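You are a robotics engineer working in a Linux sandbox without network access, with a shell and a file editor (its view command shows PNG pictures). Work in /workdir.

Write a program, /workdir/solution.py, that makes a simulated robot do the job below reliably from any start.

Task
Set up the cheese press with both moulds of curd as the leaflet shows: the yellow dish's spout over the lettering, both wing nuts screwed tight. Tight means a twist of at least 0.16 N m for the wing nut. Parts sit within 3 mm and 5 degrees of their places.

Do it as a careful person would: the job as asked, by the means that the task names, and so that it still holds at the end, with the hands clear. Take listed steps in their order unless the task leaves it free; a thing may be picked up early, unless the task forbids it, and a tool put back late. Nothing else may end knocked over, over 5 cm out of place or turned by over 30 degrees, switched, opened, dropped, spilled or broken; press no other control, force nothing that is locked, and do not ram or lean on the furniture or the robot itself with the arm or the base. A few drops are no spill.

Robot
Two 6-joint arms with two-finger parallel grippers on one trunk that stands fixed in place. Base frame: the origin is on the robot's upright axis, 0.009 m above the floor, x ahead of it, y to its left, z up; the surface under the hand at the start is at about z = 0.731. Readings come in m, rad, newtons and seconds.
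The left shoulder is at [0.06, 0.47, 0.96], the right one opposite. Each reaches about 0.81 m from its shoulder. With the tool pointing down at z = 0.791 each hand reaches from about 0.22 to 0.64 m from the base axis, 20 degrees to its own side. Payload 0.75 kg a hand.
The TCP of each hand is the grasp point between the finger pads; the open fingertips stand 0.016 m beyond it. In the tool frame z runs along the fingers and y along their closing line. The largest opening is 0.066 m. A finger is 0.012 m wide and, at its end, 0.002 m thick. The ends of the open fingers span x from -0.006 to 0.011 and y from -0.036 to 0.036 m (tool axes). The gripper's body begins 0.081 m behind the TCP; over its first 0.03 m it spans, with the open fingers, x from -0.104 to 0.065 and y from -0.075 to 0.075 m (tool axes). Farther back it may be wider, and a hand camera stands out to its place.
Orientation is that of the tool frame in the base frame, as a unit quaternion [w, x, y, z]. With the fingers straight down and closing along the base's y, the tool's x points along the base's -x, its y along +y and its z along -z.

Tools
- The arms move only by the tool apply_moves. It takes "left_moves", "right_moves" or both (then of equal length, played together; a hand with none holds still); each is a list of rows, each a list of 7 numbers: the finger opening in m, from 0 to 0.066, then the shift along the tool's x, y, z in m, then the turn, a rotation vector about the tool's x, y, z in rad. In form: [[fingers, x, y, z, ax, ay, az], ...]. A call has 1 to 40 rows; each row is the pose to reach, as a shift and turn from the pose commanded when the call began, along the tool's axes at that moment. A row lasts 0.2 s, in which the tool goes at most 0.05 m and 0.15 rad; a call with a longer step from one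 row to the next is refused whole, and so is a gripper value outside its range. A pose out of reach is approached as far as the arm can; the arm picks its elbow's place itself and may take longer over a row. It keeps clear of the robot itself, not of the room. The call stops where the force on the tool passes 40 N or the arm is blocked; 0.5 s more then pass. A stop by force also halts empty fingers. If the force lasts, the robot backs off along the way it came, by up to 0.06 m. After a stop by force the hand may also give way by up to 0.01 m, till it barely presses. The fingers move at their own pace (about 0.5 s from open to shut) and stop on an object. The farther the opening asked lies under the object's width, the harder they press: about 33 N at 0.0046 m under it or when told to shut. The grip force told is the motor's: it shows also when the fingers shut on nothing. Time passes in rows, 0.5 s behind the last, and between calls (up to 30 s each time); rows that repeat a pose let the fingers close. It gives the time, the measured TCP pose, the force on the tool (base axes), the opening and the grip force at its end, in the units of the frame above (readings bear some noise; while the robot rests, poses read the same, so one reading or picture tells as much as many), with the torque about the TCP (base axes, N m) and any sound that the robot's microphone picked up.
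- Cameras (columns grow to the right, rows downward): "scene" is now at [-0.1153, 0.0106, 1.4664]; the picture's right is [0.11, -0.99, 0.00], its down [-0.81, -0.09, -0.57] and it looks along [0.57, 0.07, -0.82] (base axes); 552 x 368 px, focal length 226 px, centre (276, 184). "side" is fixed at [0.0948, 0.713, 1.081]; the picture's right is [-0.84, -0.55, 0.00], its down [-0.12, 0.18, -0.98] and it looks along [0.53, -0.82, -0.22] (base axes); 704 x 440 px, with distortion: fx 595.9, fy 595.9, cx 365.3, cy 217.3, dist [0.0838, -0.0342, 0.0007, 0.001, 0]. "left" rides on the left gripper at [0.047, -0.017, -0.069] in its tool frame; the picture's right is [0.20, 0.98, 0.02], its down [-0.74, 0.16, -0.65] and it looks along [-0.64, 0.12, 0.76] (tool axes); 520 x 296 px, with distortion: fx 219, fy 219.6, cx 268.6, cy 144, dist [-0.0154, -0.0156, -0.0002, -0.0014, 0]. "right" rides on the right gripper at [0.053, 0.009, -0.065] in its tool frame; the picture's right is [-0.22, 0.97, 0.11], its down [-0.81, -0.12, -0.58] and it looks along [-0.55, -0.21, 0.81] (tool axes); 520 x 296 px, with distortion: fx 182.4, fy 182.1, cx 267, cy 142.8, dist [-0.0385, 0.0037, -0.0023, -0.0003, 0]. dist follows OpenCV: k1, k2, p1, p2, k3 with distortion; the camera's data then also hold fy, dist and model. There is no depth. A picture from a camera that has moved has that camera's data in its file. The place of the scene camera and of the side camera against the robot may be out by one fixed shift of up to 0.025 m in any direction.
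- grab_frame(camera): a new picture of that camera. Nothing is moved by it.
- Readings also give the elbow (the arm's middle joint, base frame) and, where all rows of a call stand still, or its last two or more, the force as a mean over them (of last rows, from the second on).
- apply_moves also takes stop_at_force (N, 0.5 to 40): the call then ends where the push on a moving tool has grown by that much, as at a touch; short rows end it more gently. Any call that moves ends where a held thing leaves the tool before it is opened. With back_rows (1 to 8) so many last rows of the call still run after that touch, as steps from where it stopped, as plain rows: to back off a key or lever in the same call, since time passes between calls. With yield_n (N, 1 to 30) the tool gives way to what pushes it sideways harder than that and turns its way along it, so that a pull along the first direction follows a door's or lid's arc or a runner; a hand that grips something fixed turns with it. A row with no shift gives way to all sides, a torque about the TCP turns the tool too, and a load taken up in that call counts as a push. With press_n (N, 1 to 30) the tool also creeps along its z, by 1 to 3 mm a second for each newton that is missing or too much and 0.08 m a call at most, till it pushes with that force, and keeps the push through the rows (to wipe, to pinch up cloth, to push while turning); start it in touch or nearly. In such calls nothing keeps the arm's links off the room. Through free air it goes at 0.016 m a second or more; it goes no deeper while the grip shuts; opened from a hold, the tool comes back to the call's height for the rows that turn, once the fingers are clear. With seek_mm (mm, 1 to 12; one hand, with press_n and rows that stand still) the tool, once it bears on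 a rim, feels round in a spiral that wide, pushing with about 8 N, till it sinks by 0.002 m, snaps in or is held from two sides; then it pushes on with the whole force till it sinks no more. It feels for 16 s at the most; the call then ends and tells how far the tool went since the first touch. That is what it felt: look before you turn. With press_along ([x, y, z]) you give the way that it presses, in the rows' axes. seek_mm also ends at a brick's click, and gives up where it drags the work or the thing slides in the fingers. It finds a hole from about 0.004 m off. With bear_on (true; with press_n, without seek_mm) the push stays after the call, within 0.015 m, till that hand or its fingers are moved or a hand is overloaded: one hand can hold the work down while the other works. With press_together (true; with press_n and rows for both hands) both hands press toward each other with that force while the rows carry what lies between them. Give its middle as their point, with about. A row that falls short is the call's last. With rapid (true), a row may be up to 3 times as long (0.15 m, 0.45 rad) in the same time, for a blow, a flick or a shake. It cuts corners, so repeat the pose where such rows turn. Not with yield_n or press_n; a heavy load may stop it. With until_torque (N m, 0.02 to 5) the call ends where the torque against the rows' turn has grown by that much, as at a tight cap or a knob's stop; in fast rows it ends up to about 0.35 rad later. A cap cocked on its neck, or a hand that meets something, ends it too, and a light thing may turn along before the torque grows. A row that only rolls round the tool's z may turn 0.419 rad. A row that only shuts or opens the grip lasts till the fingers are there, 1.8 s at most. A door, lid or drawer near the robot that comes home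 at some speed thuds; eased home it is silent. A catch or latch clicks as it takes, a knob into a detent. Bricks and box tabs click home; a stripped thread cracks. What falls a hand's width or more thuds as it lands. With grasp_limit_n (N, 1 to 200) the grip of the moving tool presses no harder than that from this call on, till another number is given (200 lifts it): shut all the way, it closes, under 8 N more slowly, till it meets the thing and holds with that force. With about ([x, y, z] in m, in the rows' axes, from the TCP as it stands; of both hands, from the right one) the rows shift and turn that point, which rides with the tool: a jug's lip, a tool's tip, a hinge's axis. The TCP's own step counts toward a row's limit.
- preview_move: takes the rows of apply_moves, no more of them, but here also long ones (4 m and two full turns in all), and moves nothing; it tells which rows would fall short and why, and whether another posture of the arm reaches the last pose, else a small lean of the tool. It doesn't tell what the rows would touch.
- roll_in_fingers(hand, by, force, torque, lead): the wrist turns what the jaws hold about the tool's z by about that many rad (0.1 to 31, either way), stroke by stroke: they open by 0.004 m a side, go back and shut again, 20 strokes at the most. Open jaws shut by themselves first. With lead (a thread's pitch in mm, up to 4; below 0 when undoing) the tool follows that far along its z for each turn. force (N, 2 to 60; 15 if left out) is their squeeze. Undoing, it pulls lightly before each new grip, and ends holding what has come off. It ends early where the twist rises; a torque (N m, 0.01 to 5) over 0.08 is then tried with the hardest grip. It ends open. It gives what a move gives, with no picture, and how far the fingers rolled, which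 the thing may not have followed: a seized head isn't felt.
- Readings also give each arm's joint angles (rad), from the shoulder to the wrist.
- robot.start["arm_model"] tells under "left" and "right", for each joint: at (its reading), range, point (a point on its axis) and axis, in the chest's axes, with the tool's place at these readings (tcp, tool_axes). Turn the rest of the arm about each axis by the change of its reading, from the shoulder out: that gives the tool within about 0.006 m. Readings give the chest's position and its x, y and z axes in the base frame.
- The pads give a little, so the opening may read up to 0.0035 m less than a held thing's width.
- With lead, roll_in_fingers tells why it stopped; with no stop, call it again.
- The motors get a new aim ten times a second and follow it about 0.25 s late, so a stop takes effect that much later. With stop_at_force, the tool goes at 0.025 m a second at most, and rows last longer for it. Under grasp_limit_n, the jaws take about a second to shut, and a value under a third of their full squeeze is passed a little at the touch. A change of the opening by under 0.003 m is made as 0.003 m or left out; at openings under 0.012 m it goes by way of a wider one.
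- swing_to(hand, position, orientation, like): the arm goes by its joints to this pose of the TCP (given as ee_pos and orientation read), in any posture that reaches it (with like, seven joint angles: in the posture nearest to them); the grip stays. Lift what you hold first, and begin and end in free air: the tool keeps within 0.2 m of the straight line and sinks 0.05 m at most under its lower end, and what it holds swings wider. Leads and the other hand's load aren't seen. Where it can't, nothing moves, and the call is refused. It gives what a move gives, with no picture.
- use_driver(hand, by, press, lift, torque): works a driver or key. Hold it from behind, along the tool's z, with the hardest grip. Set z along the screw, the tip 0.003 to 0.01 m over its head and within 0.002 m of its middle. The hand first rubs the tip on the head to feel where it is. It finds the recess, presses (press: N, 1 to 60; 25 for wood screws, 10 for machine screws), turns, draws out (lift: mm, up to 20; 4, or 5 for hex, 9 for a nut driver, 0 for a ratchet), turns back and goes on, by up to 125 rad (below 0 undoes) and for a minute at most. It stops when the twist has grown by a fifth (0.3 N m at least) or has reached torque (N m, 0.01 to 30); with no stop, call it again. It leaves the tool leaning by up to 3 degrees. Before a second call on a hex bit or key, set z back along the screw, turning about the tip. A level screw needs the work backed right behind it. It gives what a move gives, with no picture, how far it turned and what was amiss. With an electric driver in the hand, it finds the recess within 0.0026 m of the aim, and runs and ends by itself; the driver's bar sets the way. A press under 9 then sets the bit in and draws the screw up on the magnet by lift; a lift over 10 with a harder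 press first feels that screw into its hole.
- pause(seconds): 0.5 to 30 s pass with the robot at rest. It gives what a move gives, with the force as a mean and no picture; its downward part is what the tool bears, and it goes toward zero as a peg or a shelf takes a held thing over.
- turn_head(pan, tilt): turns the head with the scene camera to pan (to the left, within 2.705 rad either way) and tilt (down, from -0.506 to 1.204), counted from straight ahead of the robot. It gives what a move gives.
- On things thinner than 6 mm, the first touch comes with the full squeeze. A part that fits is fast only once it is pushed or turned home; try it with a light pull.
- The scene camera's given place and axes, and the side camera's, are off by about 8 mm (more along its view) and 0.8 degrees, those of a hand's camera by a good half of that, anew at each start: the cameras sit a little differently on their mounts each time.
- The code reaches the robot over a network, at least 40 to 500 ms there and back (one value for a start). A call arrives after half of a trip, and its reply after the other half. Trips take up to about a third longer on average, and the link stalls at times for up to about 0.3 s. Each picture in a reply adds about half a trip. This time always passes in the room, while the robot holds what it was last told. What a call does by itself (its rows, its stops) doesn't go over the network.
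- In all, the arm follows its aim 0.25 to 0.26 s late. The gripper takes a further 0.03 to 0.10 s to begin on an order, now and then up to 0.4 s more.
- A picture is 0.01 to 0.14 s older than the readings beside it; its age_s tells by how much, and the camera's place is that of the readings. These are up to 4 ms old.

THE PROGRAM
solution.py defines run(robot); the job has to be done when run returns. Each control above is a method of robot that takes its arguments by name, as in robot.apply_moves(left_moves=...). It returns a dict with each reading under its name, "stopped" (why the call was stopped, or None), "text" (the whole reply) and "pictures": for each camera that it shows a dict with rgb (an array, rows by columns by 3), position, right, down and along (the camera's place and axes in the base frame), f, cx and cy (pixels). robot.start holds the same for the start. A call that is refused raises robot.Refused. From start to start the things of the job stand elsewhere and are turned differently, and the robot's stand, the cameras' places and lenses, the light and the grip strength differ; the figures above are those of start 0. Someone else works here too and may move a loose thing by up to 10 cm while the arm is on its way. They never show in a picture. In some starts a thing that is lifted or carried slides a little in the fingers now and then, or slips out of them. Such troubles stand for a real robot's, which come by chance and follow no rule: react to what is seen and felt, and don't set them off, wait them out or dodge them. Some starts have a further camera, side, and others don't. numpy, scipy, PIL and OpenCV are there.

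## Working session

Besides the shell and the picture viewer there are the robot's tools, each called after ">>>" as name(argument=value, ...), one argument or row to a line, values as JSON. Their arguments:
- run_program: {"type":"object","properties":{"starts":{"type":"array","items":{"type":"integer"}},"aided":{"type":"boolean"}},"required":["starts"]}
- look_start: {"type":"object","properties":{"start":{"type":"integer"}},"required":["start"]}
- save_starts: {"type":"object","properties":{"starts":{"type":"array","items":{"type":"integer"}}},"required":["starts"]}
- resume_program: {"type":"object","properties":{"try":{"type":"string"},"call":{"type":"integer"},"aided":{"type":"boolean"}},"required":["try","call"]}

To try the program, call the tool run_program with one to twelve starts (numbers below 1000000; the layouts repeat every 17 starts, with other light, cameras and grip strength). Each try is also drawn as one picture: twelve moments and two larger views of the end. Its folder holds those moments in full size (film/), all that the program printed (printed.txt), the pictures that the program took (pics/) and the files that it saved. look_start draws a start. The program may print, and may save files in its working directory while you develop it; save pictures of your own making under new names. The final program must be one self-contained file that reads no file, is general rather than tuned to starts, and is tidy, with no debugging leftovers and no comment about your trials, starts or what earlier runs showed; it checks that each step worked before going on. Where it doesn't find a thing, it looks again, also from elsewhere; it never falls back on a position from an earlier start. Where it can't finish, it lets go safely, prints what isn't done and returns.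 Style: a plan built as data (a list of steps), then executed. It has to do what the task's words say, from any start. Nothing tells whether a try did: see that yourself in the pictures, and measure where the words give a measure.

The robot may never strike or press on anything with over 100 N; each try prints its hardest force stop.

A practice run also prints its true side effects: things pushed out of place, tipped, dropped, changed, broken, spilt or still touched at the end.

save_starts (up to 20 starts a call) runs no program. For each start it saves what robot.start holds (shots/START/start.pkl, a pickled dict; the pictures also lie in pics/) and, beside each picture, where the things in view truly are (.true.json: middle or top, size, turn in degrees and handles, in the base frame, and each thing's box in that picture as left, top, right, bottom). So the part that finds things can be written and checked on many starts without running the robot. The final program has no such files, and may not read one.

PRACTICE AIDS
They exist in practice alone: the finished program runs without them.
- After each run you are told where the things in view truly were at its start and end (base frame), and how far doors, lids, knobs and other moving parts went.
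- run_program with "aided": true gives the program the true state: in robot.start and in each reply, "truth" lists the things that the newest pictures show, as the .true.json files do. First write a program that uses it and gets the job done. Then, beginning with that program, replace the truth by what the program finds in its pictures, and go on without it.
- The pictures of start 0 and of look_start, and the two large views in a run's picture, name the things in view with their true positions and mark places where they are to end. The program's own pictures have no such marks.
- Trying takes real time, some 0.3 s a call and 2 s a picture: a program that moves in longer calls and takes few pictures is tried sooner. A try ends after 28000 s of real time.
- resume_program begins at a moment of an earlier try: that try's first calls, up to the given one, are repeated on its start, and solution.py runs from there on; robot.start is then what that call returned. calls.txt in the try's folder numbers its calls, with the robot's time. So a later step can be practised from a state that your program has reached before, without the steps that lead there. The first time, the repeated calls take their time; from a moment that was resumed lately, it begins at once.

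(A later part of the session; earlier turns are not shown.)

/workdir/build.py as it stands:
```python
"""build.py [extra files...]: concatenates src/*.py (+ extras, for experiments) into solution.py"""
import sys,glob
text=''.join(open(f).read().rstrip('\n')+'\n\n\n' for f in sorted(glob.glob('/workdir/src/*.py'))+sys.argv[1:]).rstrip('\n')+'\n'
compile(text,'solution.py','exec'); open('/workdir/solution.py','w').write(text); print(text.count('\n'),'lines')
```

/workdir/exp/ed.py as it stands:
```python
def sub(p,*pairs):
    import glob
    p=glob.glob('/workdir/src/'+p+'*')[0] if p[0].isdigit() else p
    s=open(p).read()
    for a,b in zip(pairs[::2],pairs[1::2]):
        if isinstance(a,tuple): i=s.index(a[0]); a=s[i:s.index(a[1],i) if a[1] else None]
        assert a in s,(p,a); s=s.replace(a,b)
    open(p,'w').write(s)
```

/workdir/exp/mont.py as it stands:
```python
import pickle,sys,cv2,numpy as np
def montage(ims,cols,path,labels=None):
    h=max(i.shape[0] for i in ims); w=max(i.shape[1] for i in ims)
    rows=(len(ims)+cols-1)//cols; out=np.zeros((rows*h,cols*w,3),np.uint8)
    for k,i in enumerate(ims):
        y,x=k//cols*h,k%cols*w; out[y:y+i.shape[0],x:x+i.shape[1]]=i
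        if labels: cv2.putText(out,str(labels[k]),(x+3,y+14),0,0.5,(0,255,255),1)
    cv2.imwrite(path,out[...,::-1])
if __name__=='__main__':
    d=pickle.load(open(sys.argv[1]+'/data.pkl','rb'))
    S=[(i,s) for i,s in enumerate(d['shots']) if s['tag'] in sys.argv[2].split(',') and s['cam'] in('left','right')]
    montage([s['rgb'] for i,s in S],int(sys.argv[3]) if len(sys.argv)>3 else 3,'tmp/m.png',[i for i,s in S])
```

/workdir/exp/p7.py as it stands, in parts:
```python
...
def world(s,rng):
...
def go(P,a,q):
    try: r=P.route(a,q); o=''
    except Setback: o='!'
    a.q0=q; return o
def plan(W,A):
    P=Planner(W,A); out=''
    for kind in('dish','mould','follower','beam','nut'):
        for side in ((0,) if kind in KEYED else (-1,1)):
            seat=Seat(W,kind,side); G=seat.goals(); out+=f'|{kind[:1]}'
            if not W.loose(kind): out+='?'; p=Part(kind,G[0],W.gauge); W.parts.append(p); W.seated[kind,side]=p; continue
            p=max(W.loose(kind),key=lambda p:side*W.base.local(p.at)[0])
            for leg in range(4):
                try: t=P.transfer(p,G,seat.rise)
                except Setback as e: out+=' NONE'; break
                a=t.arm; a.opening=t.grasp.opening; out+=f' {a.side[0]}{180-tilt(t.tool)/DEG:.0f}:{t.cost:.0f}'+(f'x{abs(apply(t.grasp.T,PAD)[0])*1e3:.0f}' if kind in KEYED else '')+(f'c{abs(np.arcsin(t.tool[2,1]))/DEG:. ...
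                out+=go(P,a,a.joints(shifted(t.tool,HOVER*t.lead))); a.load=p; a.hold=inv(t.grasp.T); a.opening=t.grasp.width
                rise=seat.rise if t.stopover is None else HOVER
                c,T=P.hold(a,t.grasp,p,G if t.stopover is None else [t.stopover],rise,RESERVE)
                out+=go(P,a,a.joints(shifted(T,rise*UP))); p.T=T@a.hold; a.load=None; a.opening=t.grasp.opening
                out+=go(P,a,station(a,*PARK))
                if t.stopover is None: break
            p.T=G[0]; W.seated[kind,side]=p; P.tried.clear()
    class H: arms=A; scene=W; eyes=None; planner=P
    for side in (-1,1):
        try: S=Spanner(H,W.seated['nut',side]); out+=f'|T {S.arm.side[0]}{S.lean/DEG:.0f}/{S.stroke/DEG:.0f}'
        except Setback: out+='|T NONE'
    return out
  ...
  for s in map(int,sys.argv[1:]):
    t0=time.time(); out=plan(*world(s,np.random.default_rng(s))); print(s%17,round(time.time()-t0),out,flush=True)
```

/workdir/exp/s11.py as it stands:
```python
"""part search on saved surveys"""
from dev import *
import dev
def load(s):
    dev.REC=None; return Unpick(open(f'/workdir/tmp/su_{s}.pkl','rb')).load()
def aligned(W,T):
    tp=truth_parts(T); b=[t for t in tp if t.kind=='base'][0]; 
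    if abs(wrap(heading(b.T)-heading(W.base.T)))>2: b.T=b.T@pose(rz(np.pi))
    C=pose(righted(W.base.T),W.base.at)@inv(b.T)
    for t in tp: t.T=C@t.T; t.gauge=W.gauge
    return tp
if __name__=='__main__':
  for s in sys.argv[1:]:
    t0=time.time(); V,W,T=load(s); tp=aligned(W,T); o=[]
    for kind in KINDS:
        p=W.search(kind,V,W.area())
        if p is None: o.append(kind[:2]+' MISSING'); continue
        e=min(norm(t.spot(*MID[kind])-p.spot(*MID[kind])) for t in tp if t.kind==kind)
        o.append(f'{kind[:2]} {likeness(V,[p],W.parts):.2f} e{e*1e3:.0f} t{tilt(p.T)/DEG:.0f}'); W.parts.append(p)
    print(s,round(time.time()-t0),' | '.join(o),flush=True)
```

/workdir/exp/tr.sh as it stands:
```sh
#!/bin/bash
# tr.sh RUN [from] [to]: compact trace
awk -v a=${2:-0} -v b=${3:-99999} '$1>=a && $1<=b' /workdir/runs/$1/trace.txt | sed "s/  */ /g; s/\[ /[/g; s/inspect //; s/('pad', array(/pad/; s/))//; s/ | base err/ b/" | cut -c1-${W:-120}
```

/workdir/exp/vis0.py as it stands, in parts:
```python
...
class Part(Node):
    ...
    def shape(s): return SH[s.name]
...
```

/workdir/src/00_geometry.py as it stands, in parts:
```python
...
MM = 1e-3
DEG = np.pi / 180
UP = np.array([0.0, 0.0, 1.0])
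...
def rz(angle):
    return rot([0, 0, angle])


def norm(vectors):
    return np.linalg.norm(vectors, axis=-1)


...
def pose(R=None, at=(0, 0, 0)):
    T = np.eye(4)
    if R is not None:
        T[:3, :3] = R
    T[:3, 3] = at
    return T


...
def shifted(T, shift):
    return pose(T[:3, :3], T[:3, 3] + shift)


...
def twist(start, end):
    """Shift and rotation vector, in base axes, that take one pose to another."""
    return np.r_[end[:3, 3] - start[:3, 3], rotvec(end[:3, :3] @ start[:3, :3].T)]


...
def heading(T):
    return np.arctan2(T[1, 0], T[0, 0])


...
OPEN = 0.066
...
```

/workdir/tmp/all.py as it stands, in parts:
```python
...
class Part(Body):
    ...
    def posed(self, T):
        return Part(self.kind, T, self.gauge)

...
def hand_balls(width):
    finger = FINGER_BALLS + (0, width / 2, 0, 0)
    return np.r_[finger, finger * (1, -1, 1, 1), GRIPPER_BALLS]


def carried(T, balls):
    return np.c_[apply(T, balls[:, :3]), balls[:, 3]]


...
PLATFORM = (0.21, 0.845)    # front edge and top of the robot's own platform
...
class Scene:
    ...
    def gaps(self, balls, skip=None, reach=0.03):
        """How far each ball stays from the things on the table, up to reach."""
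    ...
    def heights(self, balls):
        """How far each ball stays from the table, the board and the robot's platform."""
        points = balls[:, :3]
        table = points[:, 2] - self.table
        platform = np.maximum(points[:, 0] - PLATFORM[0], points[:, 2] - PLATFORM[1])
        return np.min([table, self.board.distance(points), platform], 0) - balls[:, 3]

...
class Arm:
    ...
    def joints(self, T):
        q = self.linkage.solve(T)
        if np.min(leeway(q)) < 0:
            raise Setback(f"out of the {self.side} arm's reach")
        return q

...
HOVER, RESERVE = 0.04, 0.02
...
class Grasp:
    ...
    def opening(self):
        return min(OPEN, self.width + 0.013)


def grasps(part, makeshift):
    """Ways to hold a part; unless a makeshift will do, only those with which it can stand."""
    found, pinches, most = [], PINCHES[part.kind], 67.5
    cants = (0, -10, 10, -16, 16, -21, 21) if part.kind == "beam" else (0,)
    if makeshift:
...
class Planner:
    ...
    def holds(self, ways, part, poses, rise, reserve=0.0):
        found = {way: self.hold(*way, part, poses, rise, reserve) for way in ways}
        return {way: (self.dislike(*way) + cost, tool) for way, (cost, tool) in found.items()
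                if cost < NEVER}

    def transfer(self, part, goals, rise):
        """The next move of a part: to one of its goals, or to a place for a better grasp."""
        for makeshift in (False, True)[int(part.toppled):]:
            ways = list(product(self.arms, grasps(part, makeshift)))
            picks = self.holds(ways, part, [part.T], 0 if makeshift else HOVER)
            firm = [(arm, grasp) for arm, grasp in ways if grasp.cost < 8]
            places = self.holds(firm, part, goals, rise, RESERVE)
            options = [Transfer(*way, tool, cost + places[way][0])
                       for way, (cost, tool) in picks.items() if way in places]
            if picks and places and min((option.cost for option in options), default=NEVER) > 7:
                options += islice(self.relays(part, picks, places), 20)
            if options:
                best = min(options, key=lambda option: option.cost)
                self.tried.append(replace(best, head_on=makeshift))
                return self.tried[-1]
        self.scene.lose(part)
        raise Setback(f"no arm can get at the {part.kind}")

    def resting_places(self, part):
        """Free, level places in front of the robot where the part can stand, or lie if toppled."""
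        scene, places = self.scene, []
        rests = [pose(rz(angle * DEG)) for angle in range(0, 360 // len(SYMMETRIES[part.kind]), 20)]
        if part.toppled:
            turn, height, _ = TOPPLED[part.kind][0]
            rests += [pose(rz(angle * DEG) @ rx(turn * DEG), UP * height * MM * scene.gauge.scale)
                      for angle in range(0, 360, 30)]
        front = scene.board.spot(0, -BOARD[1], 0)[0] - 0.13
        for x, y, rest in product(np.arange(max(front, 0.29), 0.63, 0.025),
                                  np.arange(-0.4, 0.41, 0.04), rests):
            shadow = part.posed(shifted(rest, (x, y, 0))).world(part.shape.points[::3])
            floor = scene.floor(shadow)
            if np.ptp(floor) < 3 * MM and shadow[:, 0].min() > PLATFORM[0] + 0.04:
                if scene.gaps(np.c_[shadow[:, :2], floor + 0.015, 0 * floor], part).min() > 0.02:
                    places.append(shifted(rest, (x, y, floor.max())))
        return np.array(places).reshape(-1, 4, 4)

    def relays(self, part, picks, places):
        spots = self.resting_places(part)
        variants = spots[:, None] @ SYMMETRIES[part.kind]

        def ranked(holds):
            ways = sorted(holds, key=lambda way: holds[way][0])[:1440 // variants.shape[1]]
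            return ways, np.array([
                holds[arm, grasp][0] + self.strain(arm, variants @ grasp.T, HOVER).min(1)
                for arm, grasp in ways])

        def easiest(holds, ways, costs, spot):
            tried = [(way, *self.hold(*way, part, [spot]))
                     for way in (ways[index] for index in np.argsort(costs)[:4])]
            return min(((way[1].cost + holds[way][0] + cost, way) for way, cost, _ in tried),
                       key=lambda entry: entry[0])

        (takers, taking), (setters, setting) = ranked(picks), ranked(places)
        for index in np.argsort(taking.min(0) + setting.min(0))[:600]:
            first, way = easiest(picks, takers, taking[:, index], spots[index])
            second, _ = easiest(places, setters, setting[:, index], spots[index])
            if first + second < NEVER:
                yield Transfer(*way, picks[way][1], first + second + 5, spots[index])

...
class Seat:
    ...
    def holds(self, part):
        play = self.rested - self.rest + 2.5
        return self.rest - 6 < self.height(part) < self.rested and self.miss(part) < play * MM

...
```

>>> resume_program(
  try="036_start60",
  call=575,
  aided=true,
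)

```text
start 60: the program ran to its end; ended at 1956 s after 203 calls; force stops 0; side effects: none; picture: runs/038_start60/film.png
truly, at the start (base frame, m): whey dish middle [0.345, 0.186, 0.753], turned -127.0 degrees; filled curd mould middle [0.516, 0.172, 0.779], turned 75.0 degrees; wooden follower middle [0.416, -0.23, 0.769], turned 20.0 degrees; filled curd mould middle [0.651, 0.194, 0.779], turned 6.0 degrees; wooden follower middle [0.501, -0.429, 0.769], turned -30.0 degrees; press beam middle [0.66, -0.064, 0.754], turned 96.0 degrees; wing nut middle [0.64, -0.267, 0.756], turned -67.0 degrees; wing nut middle [0.629, -0.463, 0.756], turned 153.0 degrees; cheese press base middle [0.497, -0.061, 0.829], turned -86.0 degrees; press parts board middle [0.536, -0.059, 0.743], turned -86.0 degrees
truly, at the end (base frame, m): whey dish middle [0.483, -0.062, 0.79], turned -86.0 degrees; filled curd mould middle [0.5, -0.101, 0.818], turned -44.0 degrees; wooden follower middle [0.495, -0.019, 0.857], turned 105.0 degrees; filled curd mould middle [0.495, -0.02, 0.818], turned 53.0 degrees; wooden follower middle [0.501, -0.1, 0.857], turned 68.0 degrees; press beam middle [0.497, -0.062, 0.891], turned 94.0 degrees; wing nut middle [0.49, 0.043, 0.92], turned -43.0 degrees; wing nut middle [0.506, -0.166, 0.92], turned -100.0 degrees
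Could not lower the beam over the studs: the right arm was stopped: stopped in row 34 (right hand): the held thing left the tool; the commanded pose is now the measured one.
undone []
```

```bash
cd /workdir && W=150 exp/tr.sh 038_start60 575 660 | head -50
```

```text
575 #### lower the beam over the studs clock 1411.5 cpu 1 real 0
576 == transfer beam right pad [-112.8 0. 13.6] lean 30 cant -21 cost 50.5 [290. -360. 732.1]
581 locate beam 0.69 err [-0.6 -1.1 0.2] tilt 0.0/0 w 43.8 
586 locate beam 0.7 err [-1.6 -1.6 0.7] tilt 0.1/0 w 43.8 
593 locate beam 0.72 err [-2. -1.6 0.5] tilt 17.1/18 w 30.8 pad[-114.7, 0.8, 20.2]
595 SETBACK Stopped('the right arm was stopped: stopped in row 34 (right hand): the held thing left the tool; the commanded pose is now the measured o
596 LOST beam [513. -206.1 919.7]
598 #### lower the beam over the studs clock 1463.8 cpu 10 real 60
612 SEARCH beam 5 [(2, 26, 0.58)] [([0.43, -0.141, 0.797], -4.0, 26)]
620 SEARCH beam 8 [(2, 26, 0.64)] [([0.43, -0.141, 0.797], -4.0, 26)]
```

```bash
cd /workdir && W=150 exp/tr.sh 038_start60 620 730 | head -30; ls runs/038_start60/*.jpg | head -20 | tr '\n' ' '; cat exp/v.py; python exp/v.py 038_start60 2 0.6 593 612
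```

```text
620 SEARCH beam 8 [(2, 26, 0.64)] [([0.43, -0.141, 0.797], -4.0, 26)]
670 SEARCH beam 5 [(2, 26, 0.49)] [([0.43, -0.141, 0.797], -4.0, 26)]
677 SEARCH beam 8 [(2, 26, 0.65)] [([0.43, -0.141, 0.797], -4.0, 26)]
677 FOUND beam [428. -142.2 798. ] 26 press [76.5 -75.8 54.2]
677 == transfer beam right pad [0. 0. 8.8] lean 41 cant -4 cost 1.5 
680 locate beam 0.75 err [-1.4 -1.2 0.5] tilt 26.0/26 w 43.9 
683 locate beam 0.74 err [-1.1 -1.1 0.9] tilt 26.1/26 w 43.9 
689 locate beam 0.77 err [0.1 -1.6 1.6] tilt 25.7/26 w 30.3 pad[1.6, -0.2, 8. ]
693 locate beam 0.88 err [-0.9 -1.3 0.7] tilt 0.2/0 w 30.3 pad[0.2, -0.2, 8.4]
699 beam 0.9 [0.8 0.6 189.5] 0.1 err [-1. -1. 0.1] tilt 0.1/0 b [-1.6 -0.1 -0.3]
703 beam 0.85 [1. 0.2 178.5] -0.1 err [-0.4 -1.1 1.1] tilt 0.4/0 b [-1.6 -0.3 -0.6]
706 beam 0.86 [1. -0.7 166.3] -0.1 err [-1.5 -0.3 0.5] tilt 0.6/1 b [-1.9 -0.2 -0.4]
711 beam 0.78 [0.6 -0.6 141.5] 0.0 err [-0.9 -0.9 0.5] tilt 0.4/0 b [-1.4 -0.3 -0.2]
711 #### put a wing nut on the left stud clock 1823.1 cpu 89 real 390
712 == transfer nut right pad [0. 0. 14.6] lean 30 cant -0 cost 8.4 
715 locate nut 0.74 err [-2.2 -1.8 0.3] tilt 0.0/0 w 61.4 
719 locate nut 0.78 err [-2.8 -2. 1. ] tilt 0.0/0 w 61.4 
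724 locate nut 0.76 err [-2.5 -2.5 0.9] tilt 1.9/0 w 49.4 pad[-0.2, -1.7, 16.4]
726 locate nut 0.75 err [-2.8 -2.4 1.4] tilt 2.1/2 w 49.4 pad[-0.6, -3. , 15.5]
runs/038_start60/v0581.jpg runs/038_start60/v0581o.jpg runs/038_start60/v0586.jpg runs/038_start60/v0586o.jpg runs/038_start60/v0593.jpg runs/038_start60/v0593o.jpg runs/038_start60/v0612s0.jpg runs/038_start60/v0612s1.jpg runs/038_start60/v0612s2.jpg runs/038_start60/v0620s0.jpg runs/038_start60/v0620s1.jpg runs/038_start60/v0620s2.jpg runs/038_start60/v0670s0.jpg runs/038_start60/v0670s1.jpg runs/038_start60/v0670s2.jpg runs/038_start60/v0677s0.jpg runs/038_start60/v0677s1.jpg runs/038_start60/v0677s2.jpg runs/038_start60/v0680.jpg runs/038_start60/v0680o.jpg """v.py run cols scale names... [crop x0,y0,x1,y1 by env C]: montage of saved pictures -> tmp/m.png"""
import sys,cv2,glob,os
sys.path.insert(0,'/workdir/exp')
from mont import montage
run=glob.glob('/workdir/runs/'+sys.argv[1])[0]; F=[f for n in sys.argv[4:] for f in sorted(glob.glob(f'{run}/v{int(n):04d}*.jpg' if n.isdigit() else f'{run}/{n}'))]
I=[cv2.imread(f)[...,::-1] for f in F]
if os.environ.get('C'):
    x0,y0,x1,y1=map(int,os.environ['C'].split(',')); I=[i[y0:y1,x0:x1] for i in I]
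k=float(sys.argv[3]); montage([cv2.resize(i,None,fx=k,fy=k,interpolation=cv2.INTER_AREA if k<1 else cv2.INTER_CUBIC) for i in I],int(sys.argv[2]),'/workdir/tmp/m.png',[os.path.basename(f)[:-4] for f in F])
```

View /workdir/tmp/m.png

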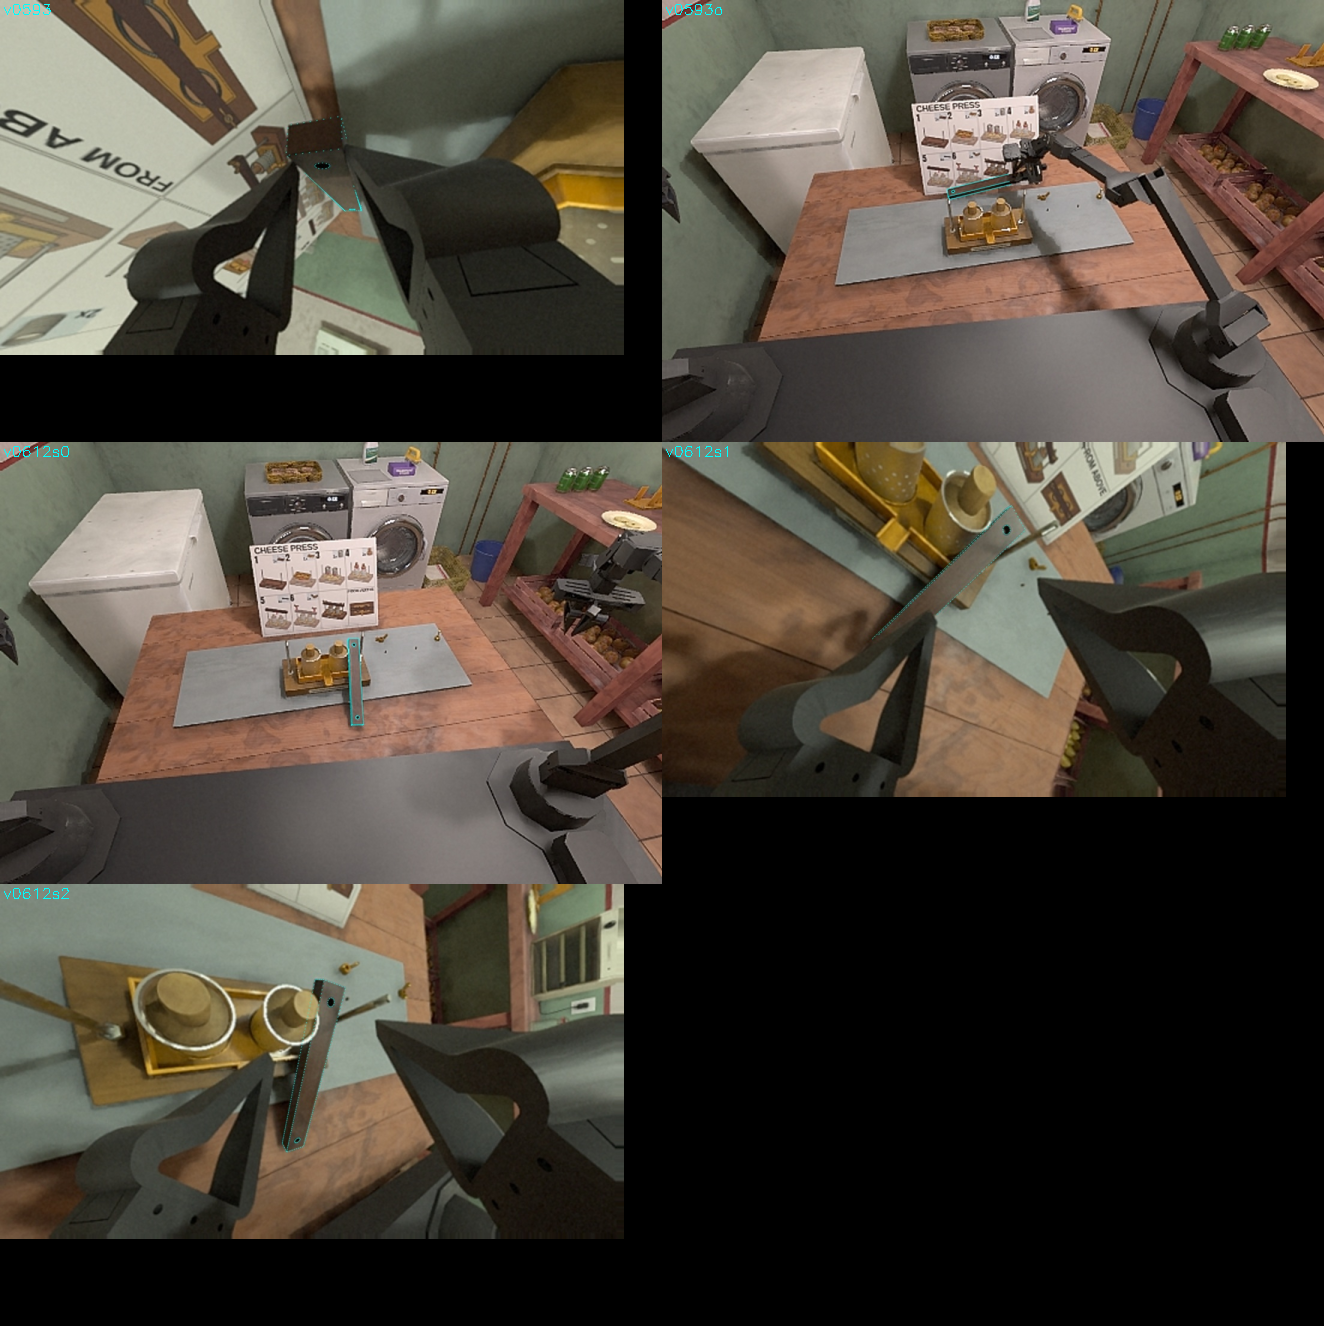

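```bash
cd /workdir/exp && python - <<'EOF'
from ed import sub
sub('45',
('        for x, y, rest in product(np.arange(max(front','        return np.array(places)'),
'''        spots = [shifted(rest, (x, y, 0)) for x, y, rest in product(
            np.arange(max(front, 0.29), 0.63, 0.025), np.arange(-0.4, 0.41, 0.04), rests)]
        if part.kind == "beam":
            spots += [pose(rz(heading(part.T) + turn * DEG), part.at * (1, 1, 0) + (x, y, 0))
                      for x, y, turn in product(np.arange(-0.08, 0.001, 0.01),
                                                np.arange(-0.14, 0.141, 0.02), (-12, -6, 0, 6, 12))]
        for spot in spots:
            shadow = part.posed(spot).world(part.shape.points[::3])
            floor = scene.floor(shadow)
            if np.ptp(floor) < 3 * MM and shadow[:, 0].min() > PLATFORM[0] + 0.04:
                if scene.gaps(np.c_[shadow[:, :2], floor + 0.015, 0 * floor], part).min() > 0.02:
                    places.append(shifted(spot, floor.max() * UP))
''',
'''        for index in np.argsort(taking.min(0) + setting.min(0))[:600]:
''','''        peril = norm(spots[:, :3, 3] - part.at) * (0 if takers[0][1].firm else 100)
        for index in np.argsort(taking.min(0) + setting.min(0) + peril)[:600]:
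''','first + second + 5, spots','first + second + peril[index] + 5, spots',
'''            firm = [(arm, grasp) for arm, grasp in ways if grasp.cost < 8]
            places = self.holds(firm, part, goals, rise, RESERVE)
''','''            places = self.holds([way for way in ways if way[1].firm], part, goals, rise, RESERVE)
''',
'''        return min(OPEN, self.width + 0.013)
''','''        return min(OPEN, self.width + 0.013)

    @property
    def firm(self):
        """Whether it is good for more than a short, low shift."""
        return self.cost < 8
''')
sub('p7.py',"                out+=go(P,a,a.joints(shifted(t.tool","                if kind=='beam' and t.stopover is not None: out+=str((twist(p.T,t.stopover)[[0,1,5]]*(1e3,1e3,57.3)).round())\n                out+=go(P,a,a.joints(shifted(t.tool",
"np.random.default_rng(s))); print","np.random.default_rng())); print")
EOF
(python p7.py 24 24 24 25 25 22 > ../tmp/a.txt &  python p7.py 26 26 26 26 25 22 > ../tmp/b.txt; wait); cat ../tmp/a.txt ../tmp/b.txt | sed 's/|d.*|b/ /; s/|n.*//'; grep -ah -A6 "== transfer beam" ../runs/03[256]*/trace.txt | grep -a "transfer\|'pad'" | sed "s/.*beam [a-z]* pad/pad/; s/.*locate.*'pad'//; s/cost.*//" | tr '\n' ' ' | sed 's/pad/\n/g' | tr -s ' ' | grep -v "cant -\?[0-9] " | sed 's/array//g' | head -24
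```

```text
7 11   l36:57x77c21[  0. 100.  12.] l31:6x0c10
7 11   l36:58x77c21[  0. 100.  12.] l31:6x0c10
7 11   l36:58x77c21[  0. 100.  12.] l31:6x0c10
8 13   r38:27x80c0
8 12   r38:27x80c0
5 11   r40:19x19c16
9 14   r30:67x113c21[-20. -20.  -6.] r42:13x0c21
9 14   r30:67x113c21[-20. -20.  -6.] r42:13x0c21
9 14   r30:66x113c21[-20. -20.  -6.] r42:12x0c21
9 14   r30:67x113c21[-20. -20.  -6.] r42:13x0c21
8 13   r38:27x80c0
5 11   r40:20x19c16

 [ 0. 0. 11.3] lean 22 cant 16 , ([ 1.3, 0. , 15.8])) , ([ 0. , 0.1, 16.1])) 
 [ 0. 0. 12.6] lean 22 cant -21 , ([ 1.1, 0.6, 20. ])) , ([-0.6, -3. , 11.9])) 
 [ 0. 0. 13.3] lean 30 cant 21 , ([-0. , 0.5, 17.4])) , ([-0.9, 0.5, 16.8])) 
 [-37.9 0. 12.3] lean 40 cant -16 , ([-40.3, -0.9, 14.6])) , ([-41.6, -0.8, 16.6])) , ([-38.7, -0.7, 16.8])) 
 [ 0. 0. 11.8] lean 27 cant 16 , ([ 1.5, -0.1, 14.2])) , ([ 0.2, -0.1, 13.8])) 
 [ 0. 0. 12.6] lean 22 cant -21 , ([ 1.2, 0.1, 17.5])) , ([ 0.7, -1.3, 14.1])) 
 [ 0. 0. 11.6] lean 27 cant 16 , ([ 0.7, 0. , 14.9])) , ([-0.7, 0.1, 13.8])) 
 [ 0. 0. 11.9] lean 34 cant -16 , ([ 0.2, -0. , 15.8])) , ([ 0.2, 0. , 15.9])) 
 [18.8 0. 13.7] lean 36 cant 21 , ([-18.7, 0.3, 20.4])) , ([-20. , 0.2, 19.4])) 
 [76.6 0. 13.5] lean 30 cant -21 
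 [76.6 0. 14.1] lean 42 cant 21 , ([-69.7, 1.1, 20.1])) , ([-66.9, 1.3, 20.3])) 
 [19.1 0. 12.3] lean 40 cant 16 , ([-15.5, -1.3, 14.9])) , ([-14.8, -1.4, 15.3])) 
 [-112.8 0. 13.6] lean 30 cant -21 , ([-112. , -1. , 17.4])) , ([-114. , -1.1, 19.3])) , ([-112. , -1.8, 17.4])) 
 [0. 0. 8.9] lean 13 cant -10 , ([ 2. , -0.2, 12.3])) 
 [0. 0. 9.2] lean 25 cant 10 , ([ 2.1, -0.9, 9.2])) , ([ 2. , -0.4, 8.6])) 
 [ 0. 0. 14.1] lean 36 cant 21 , ([ 0.5, 0.2, 15.9])) , ([ 0.5, 0.2, 15.9])) 
 [ 0. 0. 11.8] lean 27 cant 16 , ([-1.3, -0.5, 13.8])) , ([-1.5, -0.2, 14.1])) 
 [ 0. 0. 11.3] lean 22 cant 16 , ([ 1.7, -0.1, 14. ])) , ([ 1.5, -0. , 14.5])) , ([ 0.9, -0.1, 16.8])) 
 [0. 0. 9.4] lean 25 cant -10 , ([-0.6, -0.2, 7.9])) , ([-0.5, 0.3, 8.6])) 
 [0. 0. 8.9] lean 19 cant 11 
```

```bash
cd /workdir/exp && python - <<'EOF'
from ed import sub
sub('45','+ (cant / 12) ** 2)','+ abs(cant / 12) ** 3)',
'        hand = carried(grasp.T, hand_balls(grasp.opening))\n','        hand = carried(grasp.T, hand_balls(grasp.width))\n',
'''        graze = max(2 * MM - gap, -MM - self.scene.heights(hand).min())
''','''        height = self.scene.heights(carried(tool, hand_balls(grasp.width))).min()
        graze = max(2 * MM - gap, -MM - height)
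''')
EOF
(python p7.py 24 17 19 21 > ../tmp/a.txt &  python p7.py 26 23 29 22 > ../tmp/b.txt; wait); cat ../tmp/a.txt ../tmp/b.txt | sed 's/|d.*|b/ /; s/|n.*//'; cd ..; cat > exp/nonut.py <<'EOF'
SKIP='tighten'
_bp=build_plan
def build_plan(): return [p for p in _bp() if 'nut' not in p.words]
EOF
python build.py exp/harness.py exp/full.py exp/nonut.py; echo "036_start60 575" > tmp/resume.txt
```

```text
7 11   l36:63x77c21[  0. 100.  12.] l31:6x0c10
0 12   r22:19x0c21
2 12   r31:6x0c10
4 12   r34:9x0c16
9 14   r30:76x113c21[-30. -20.  -6.] r40:16x0c16
6 11   r42:20x0c21
12 12   r36:15x0c21
5 11   r40:21x38c16
2592 lines
```

>>> resume_program(
  try="036_start60",
  call=575,
  aided=true,
)

```text
start 60: the program ran to its end; ended at 1710 s after 140 calls; force stops 0; side effects: none; picture: runs/039_start60/film.png
truly, at the start (base frame, m): whey dish middle [0.345, 0.186, 0.753], turned -127.0 degrees; filled curd mould middle [0.516, 0.172, 0.779], turned 75.0 degrees; wooden follower middle [0.416, -0.23, 0.769], turned 20.0 degrees; filled curd mould middle [0.651, 0.194, 0.779], turned 6.0 degrees; wooden follower middle [0.501, -0.429, 0.769], turned -30.0 degrees; press beam middle [0.66, -0.064, 0.754], turned 96.0 degrees; wing nut middle [0.64, -0.267, 0.756], turned -67.0 degrees; wing nut middle [0.629, -0.463, 0.756], turned 153.0 degrees; cheese press base middle [0.497, -0.061, 0.829], turned -86.0 degrees; press parts board middle [0.536, -0.059, 0.743], turned -86.0 degrees
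truly, at the end (base frame, m): whey dish middle [0.483, -0.062, 0.79], turned -85.0 degrees; filled curd mould middle [0.501, -0.101, 0.818], turned -44.0 degrees; wooden follower middle [0.495, -0.019, 0.857], turned 105.0 degrees; filled curd mould middle [0.495, -0.02, 0.818], turned 53.0 degrees; wooden follower middle [0.501, -0.101, 0.857], turned 69.0 degrees; press beam middle [0.498, -0.062, 0.891], turned 94.0 degrees; wing nut middle [0.64, -0.267, 0.756], turned -67.0 degrees; wing nut middle [0.629, -0.463, 0.756], turned 153.0 degrees
Could not lower the beam over the studs: the fingers missed the beam.
Could not lower the beam over the studs: out of the right arm's reach.
Could not lower the beam over the studs: the beam does not sit right.
Could not lower the beam over the studs: the beam has shifted.
Could not lower the beam over the studs: the beam has shifted.
Could not lower the beam over the studs: the beam has shifted.
undone []
```

```bash
cd /workdir && W=150 exp/tr.sh 039_start60 575 760 | head -40; echo "036_start58 301" > tmp/resume.txt
```

```text
575 #### lower the beam over the studs clock 1411.5 cpu 0 real 0
576 == transfer beam right pad [-112.8 0. 11.3] lean 30 cant -21 cost 74.5 [638.8 -85.4 744.1]
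581 locate beam 0.68 err [-1. -1.3 0.2] tilt 0.0/0 w 43.8 
586 locate beam 0.69 err [-1.1 -1.4 0.4] tilt 0.2/0 w 43.8 
591 SETBACK Setback('the fingers missed the beam') ['fit:2069', 'pick:1960']
593 #### lower the beam over the studs clock 1450.0 cpu 6 real 33
595 == transfer beam right pad [112.8 0. 11.2] lean 30 cant 21 cost 74.5 [628.9 -85.5 744.1]
598 locate beam 0.74 err [-1.3 -1.8 0.5] tilt 0.1/0 w 43.9 
598 SETBACK Setback("out of the right arm's reach") ['fit:2069', 'pick:1957', 'reach:1358', 'glide:1344', 'joints:1304']
598 #### lower the beam over the studs clock 1465.0 cpu 11 real 47
600 == transfer beam left pad [-112.8 0. 12.2] lean 49 cant 21 cost 83.4 [617.7 57.2 744.1]
603 locate beam 0.84 err [-0.9 -2.6 0.6] tilt 0.2/0 w 43.9 
608 locate beam 0.84 err [-1.1 -2.5 0.4] tilt 0.2/0 w 43.9 
615 locate beam 0.81 err [-1.5 -2.2 0.3] tilt 18.5/19 w 30.6 pad[114.6, 0.2, 19.4]
618 locate beam 0.79 err [-0.5 -2.1 0.2] tilt 9.1/9 w 30.6 pad[115. , 0. , 19.6]
621 == transfer beam left pad [0. 0. 8.8] lean 39 cant -10 cost 6.0 
624 locate beam 0.81 err [-0.3 -1.9 1.1] tilt 0.4/0 w 44.6 
627 locate beam 0.8 err [-0.2 -2.3 1.6] tilt 0.4/0 w 44.6 
632 locate beam 0.84 err [-1.2 -1.4 -0.2] tilt 3.7/11 w 30.6 pad[-0.7, -1. , 7.6]
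635 locate beam 0.86 err [-1.1 -0.6 0.6] tilt 2.8/7 w 30.6 pad[-0.6, -0.6, 6.9]
640 beam 0.87 [-1. 0.1 185. ] -0.1 err [-0.9 -0.8 1.3] tilt 3.9/4 b [-1.5 -1.7 0.3]
645 beam 0.87 [-2.3 2.1 178.7] 0.0 err [-0.7 -1.7 -0.9] tilt 0.3/0 b [-1.6 -3.4 -0.8]
651 beam 0.88 [-0. -0.6 176.7] -0.3 err [-0.7 -1.1 1.1] tilt 0.3/0 b [-1.4 -2.1 0.1]
654 beam 0.91 [-1.1 -1. 160.4] -0.0 err [-1.3 -0.6 1.1] tilt 1.0/1 b [-1.4 -1.5 -0. ]
659 beam 0.42 [4. -1.9 149.8] 2.0 err [-1. -4.7 0.1] tilt 2.9/5 b [-0.9 -1.1 0.3]
659 beam 0.49 [1.5 -0.1 144.5] -0.2 err [-0.3 -2.6 -4.5] tilt 2.5/5 b [-1. -1.2 0.9]
659 SETBACK Setback('the beam does not sit right') ['fit:2071', 'insert:2047', 'check_seat:2056']
659 #### lower the beam over the studs clock 1568.3 cpu 33 real 184
662 == transfer beam right pad [0. 0. 8.8] lean 21 cant -2 cost 0.6 
665 locate beam 0.54 err [-3.1 13.5 1. ] tilt 2.6/5 w 43.9 
665 SETBACK Setback('the beam has shifted') ['fit:2069', 'pick:1956']
665 #### lower the beam over the studs clock 1594.2 cpu 37 real 202
667 == transfer beam right pad [0. 0. 8.8] lean 21 cant 2 cost 1.3 
671 locate beam 0.61 err [-1.4 2. 0.5] tilt 2.4/5 w 43.9 
671 SETBACK Setback('the beam has shifted') ['fit:2069', 'pick:1956']
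671 #### lower the beam over the studs clock 1611.5 cpu 41 real 216
673 == transfer beam right pad [0. 0. 8.8] lean 10 cant 8 cost 1.4 
676 locate beam 0.55 err [-2.8 15.4 2.3] tilt 2.2/5 w 43.9 
676 SETBACK Setback('the beam has shifted') ['fit:2069', 'pick:1956']
676 #### lower the beam over the studs clock 1628.1 cpu 45 real 229
```

>>> resume_program(
  try="036_start58",
  call=301,
  aided=true,
)

```text
start 58: the program ran to its end; ended at 710 s after 42 calls; force stops 0; side effects: none; picture: runs/040_start58/film.png
truly, at the start (base frame, m): whey dish middle [0.434, 0.298, 0.77], turned -47.0 degrees; filled curd mould middle [0.421, -0.198, 0.792], turned -142.0 degrees; wooden follower middle [0.472, -0.315, 0.782], turned -44.0 degrees; filled curd mould middle [0.623, 0.399, 0.792], turned -23.0 degrees; wooden follower middle [0.6, 0.306, 0.782], turned -61.0 degrees; press beam middle [0.632, 0.011, 0.768], turned 85.0 degrees; wing nut middle [0.563, -0.142, 0.77], turned 159.0 degrees; wing nut middle [0.626, -0.231, 0.77], turned -73.0 degrees; cheese press base middle [0.508, 0.007, 0.842], turned -91.0 degrees; press parts board middle [0.547, 0.006, 0.756], turned -91.0 degrees
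truly, at the end (base frame, m): whey dish middle [0.495, 0.008, 0.803], turned -92.0 degrees; filled curd mould middle [0.508, -0.033, 0.83], turned 65.0 degrees; wooden follower middle [0.508, -0.033, 0.869], turned 90.0 degrees; filled curd mould middle [0.51, 0.048, 0.83], turned -71.0 degrees; wooden follower middle [0.51, 0.048, 0.869], turned -65.0 degrees; press beam middle [0.509, 0.008, 0.902], turned 89.0 degrees; wing nut middle [0.563, -0.142, 0.77], turned 159.0 degrees; wing nut middle [0.627, -0.231, 0.77], turned -73.0 degrees
Could not lower the beam over the studs: the beam has shifted.
undone []
```

```bash
cd /workdir && W=150 exp/tr.sh 040_start58 301 760 | head -40
```

```text
301 #### lower the beam over the studs clock 612.5 cpu 1 real 0
302 == transfer beam left pad [111. 0. 9.8] lean 27 cant -16 cost 59.3 [629. 119.5 759.4]
306 locate beam 0.71 err [-3.6 6.9 1.7] tilt 0.2/0 w 44.1 
306 SETBACK Setback('the beam has shifted') ['fit:2069', 'pick:1956']
306 #### lower the beam over the studs clock 627.2 cpu 4 real 13
308 == transfer beam right pad [38.3 0. 10.5] lean 40 cant 16 cost 27.1 
311 locate beam 0.8 err [-3.4 10. 2.4] tilt 0.2/0 w 43.3 
315 locate beam 0.82 err [-2.8 10.2 1.9] tilt 0.2/0 w 43.3 
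320 locate beam 0.87 err [-3.1 9.4 1.9] tilt 16.8/18 w 30.0 pad[-38.7, -0.1, 11.7]
323 locate beam 0.76 err [-2.7 6.9 1.4] tilt 0.2/1 w 30.0 pad[-38.4, -0. , 11.6]
329 beam 0.83 [1. 0.7 187. ] 0.1 err [-2.5 7. 0.7] tilt 1.5/1 b [-3.1 7.8 0.5]
332 beam 0.81 [1.1 1.2 178.9] -0.1 err [-2.7 8. 0.8] tilt 0.3/1 b [-2.9 8. 0.4]
335 beam 0.88 [-0. 0.2 163.6] 0.1 err [-2.7 8.3 1.5] tilt 0.2/0 b [-3. 8.3 0.7]
340 beam 0.81 [-0.3 -0. 140.3] -0.0 err [-3.1 7.3 -0.1] tilt 0.5/0 b [-3.4 7.7 -0.6]
340 #### take the hands away clock 692.7 cpu 16 real 92
343 #### end cpu 16 real 101
```

```bash
cd /workdir && W=150 exp/tr.sh 039_start60 677 760 | head -20; awk '($1>=584 && $1<=592)||($1>=652 && $1<=657)' runs/039_start60/log.txt | cut -c1-170; python exp/v.py 039_start60 2 0.62 654 659
```

```text
678 == transfer beam right pad [0. 0. 8.8] lean 22 cant -2 cost 2.3 
681 locate beam 0.6 err [-2.6 14.2 3.6] tilt 2.2/5 w 43.9 
686 locate beam 0.68 err [-2. 9.4 3.8] tilt 3.5/5 w 43.9 
691 locate beam 0.86 err [-0.7 0.6 1.1] tilt 5.4/5 w 30.4 pad[9.6, 0.4, 9.6]
695 locate beam 0.86 err [-1.2 -0.5 0.8] tilt 0.5/1 w 30.3 pad[10.6, 0.4, 9.7]
701 beam 0.84 [1.7 -0.1 185.2] 0.1 err [-0.7 -0.6 0.9] tilt 0.6/1 b [-1.8 -0.1 -0.3]
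704 beam 0.81 [-0.5 -1.1 180.5] 0.0 err [-0.9 -1.9 0.3] tilt 0.6/1 b [-1.8 -1.4 -0.4]
707 beam 0.84 [0.6 -0.6 169.8] -0.2 err [-1.4 -0.8 0.8] tilt 0.3/0 b [-1.9 -0.3 -0.5]
712 beam 0.8 [-0.1 0.5 140.7] -0.1 err [-1.1 -0.6 0.3] tilt 0.3/0 b [-1.8 -0.9 0.3]
712 #### take the hands away clock 1693.6 cpu 56 real 297
715 #### end cpu 57 real 305
584 apply_moves right {'right_moves': 2} 1439.8 None [0.6599, -0.1798, 0.7918] [-1.5, -0.8, -4.2] [-0.08, -0.23, -0.04] 0.0438 0.1 []
587 apply_moves right {'right_moves': 4} 1443.0 None [0.6708, -0.1768, 0.7744] [-17.5, -6.9, 2.7] [0.15, -0.17, -0.07] 0.0438 0.0 []
588 swing_to right {} 1443.8 None [0.6711, -0.1775, 0.7734] [16.5, 5.0, -3.8] [0.03, 0.19, 0.01] 0.0437 0.1 []
589 apply_moves right {'right_moves': 3} 1445.0 None [0.6672, -0.178, 0.7744] [21.8, 7.7, -5.9] [-0.13, 0.17, 0.08] 0.0438 0.0 []
590 apply_moves right {'right_moves': 2} 1446.0 None [0.668, -0.177, 0.7783] [-16.6, -5.9, 2.3] [0.08, -0.25, -0.07] 0.0438 0.0 []
591 apply_moves right {'right_moves': 2} 1447.0 None [0.6698, -0.1755, 0.7831] [5.1, 1.7, 2.4] [-0.01, 0.22, 0.05] 0.0 25.9 []
592 apply_moves right {'right_moves': 2} 1448.0 None [0.6696, -0.1752, 0.7818] [9.7, 2.7, -3.6] [0.02, 0.14, 0.06] 0.014 0.1 []
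652 apply_moves left {'left_moves': 22} 1560.8 None [0.4959, -0.0488, 0.9161] [0.8, 0.0, -4.1] [-0.06, -0.19, 0.03] 0.0304 33.0 []
655 apply_moves left {'left_moves': 16} 1565.2 None [0.4965, -0.0507, 0.9064] [3.7, 0.2, 15.8] [0.26, 0.17, -0.18] 0.0303 32.9 []
656 apply_moves left {'left_moves': 2} 1566.2 None [0.496, -0.0507, 0.9007] [-7.8, 7.1, -2.3] [-0.12, -0.21, 0.17] 0.0443 0.0 []
657 apply_moves left {'left_moves': 7} 1568.3 None [0.4956, -0.0507, 0.9356] [-12.4, 11.3, -1.4] [-0.17, -0.17, 0.12] 0.0443 0.1 []
```

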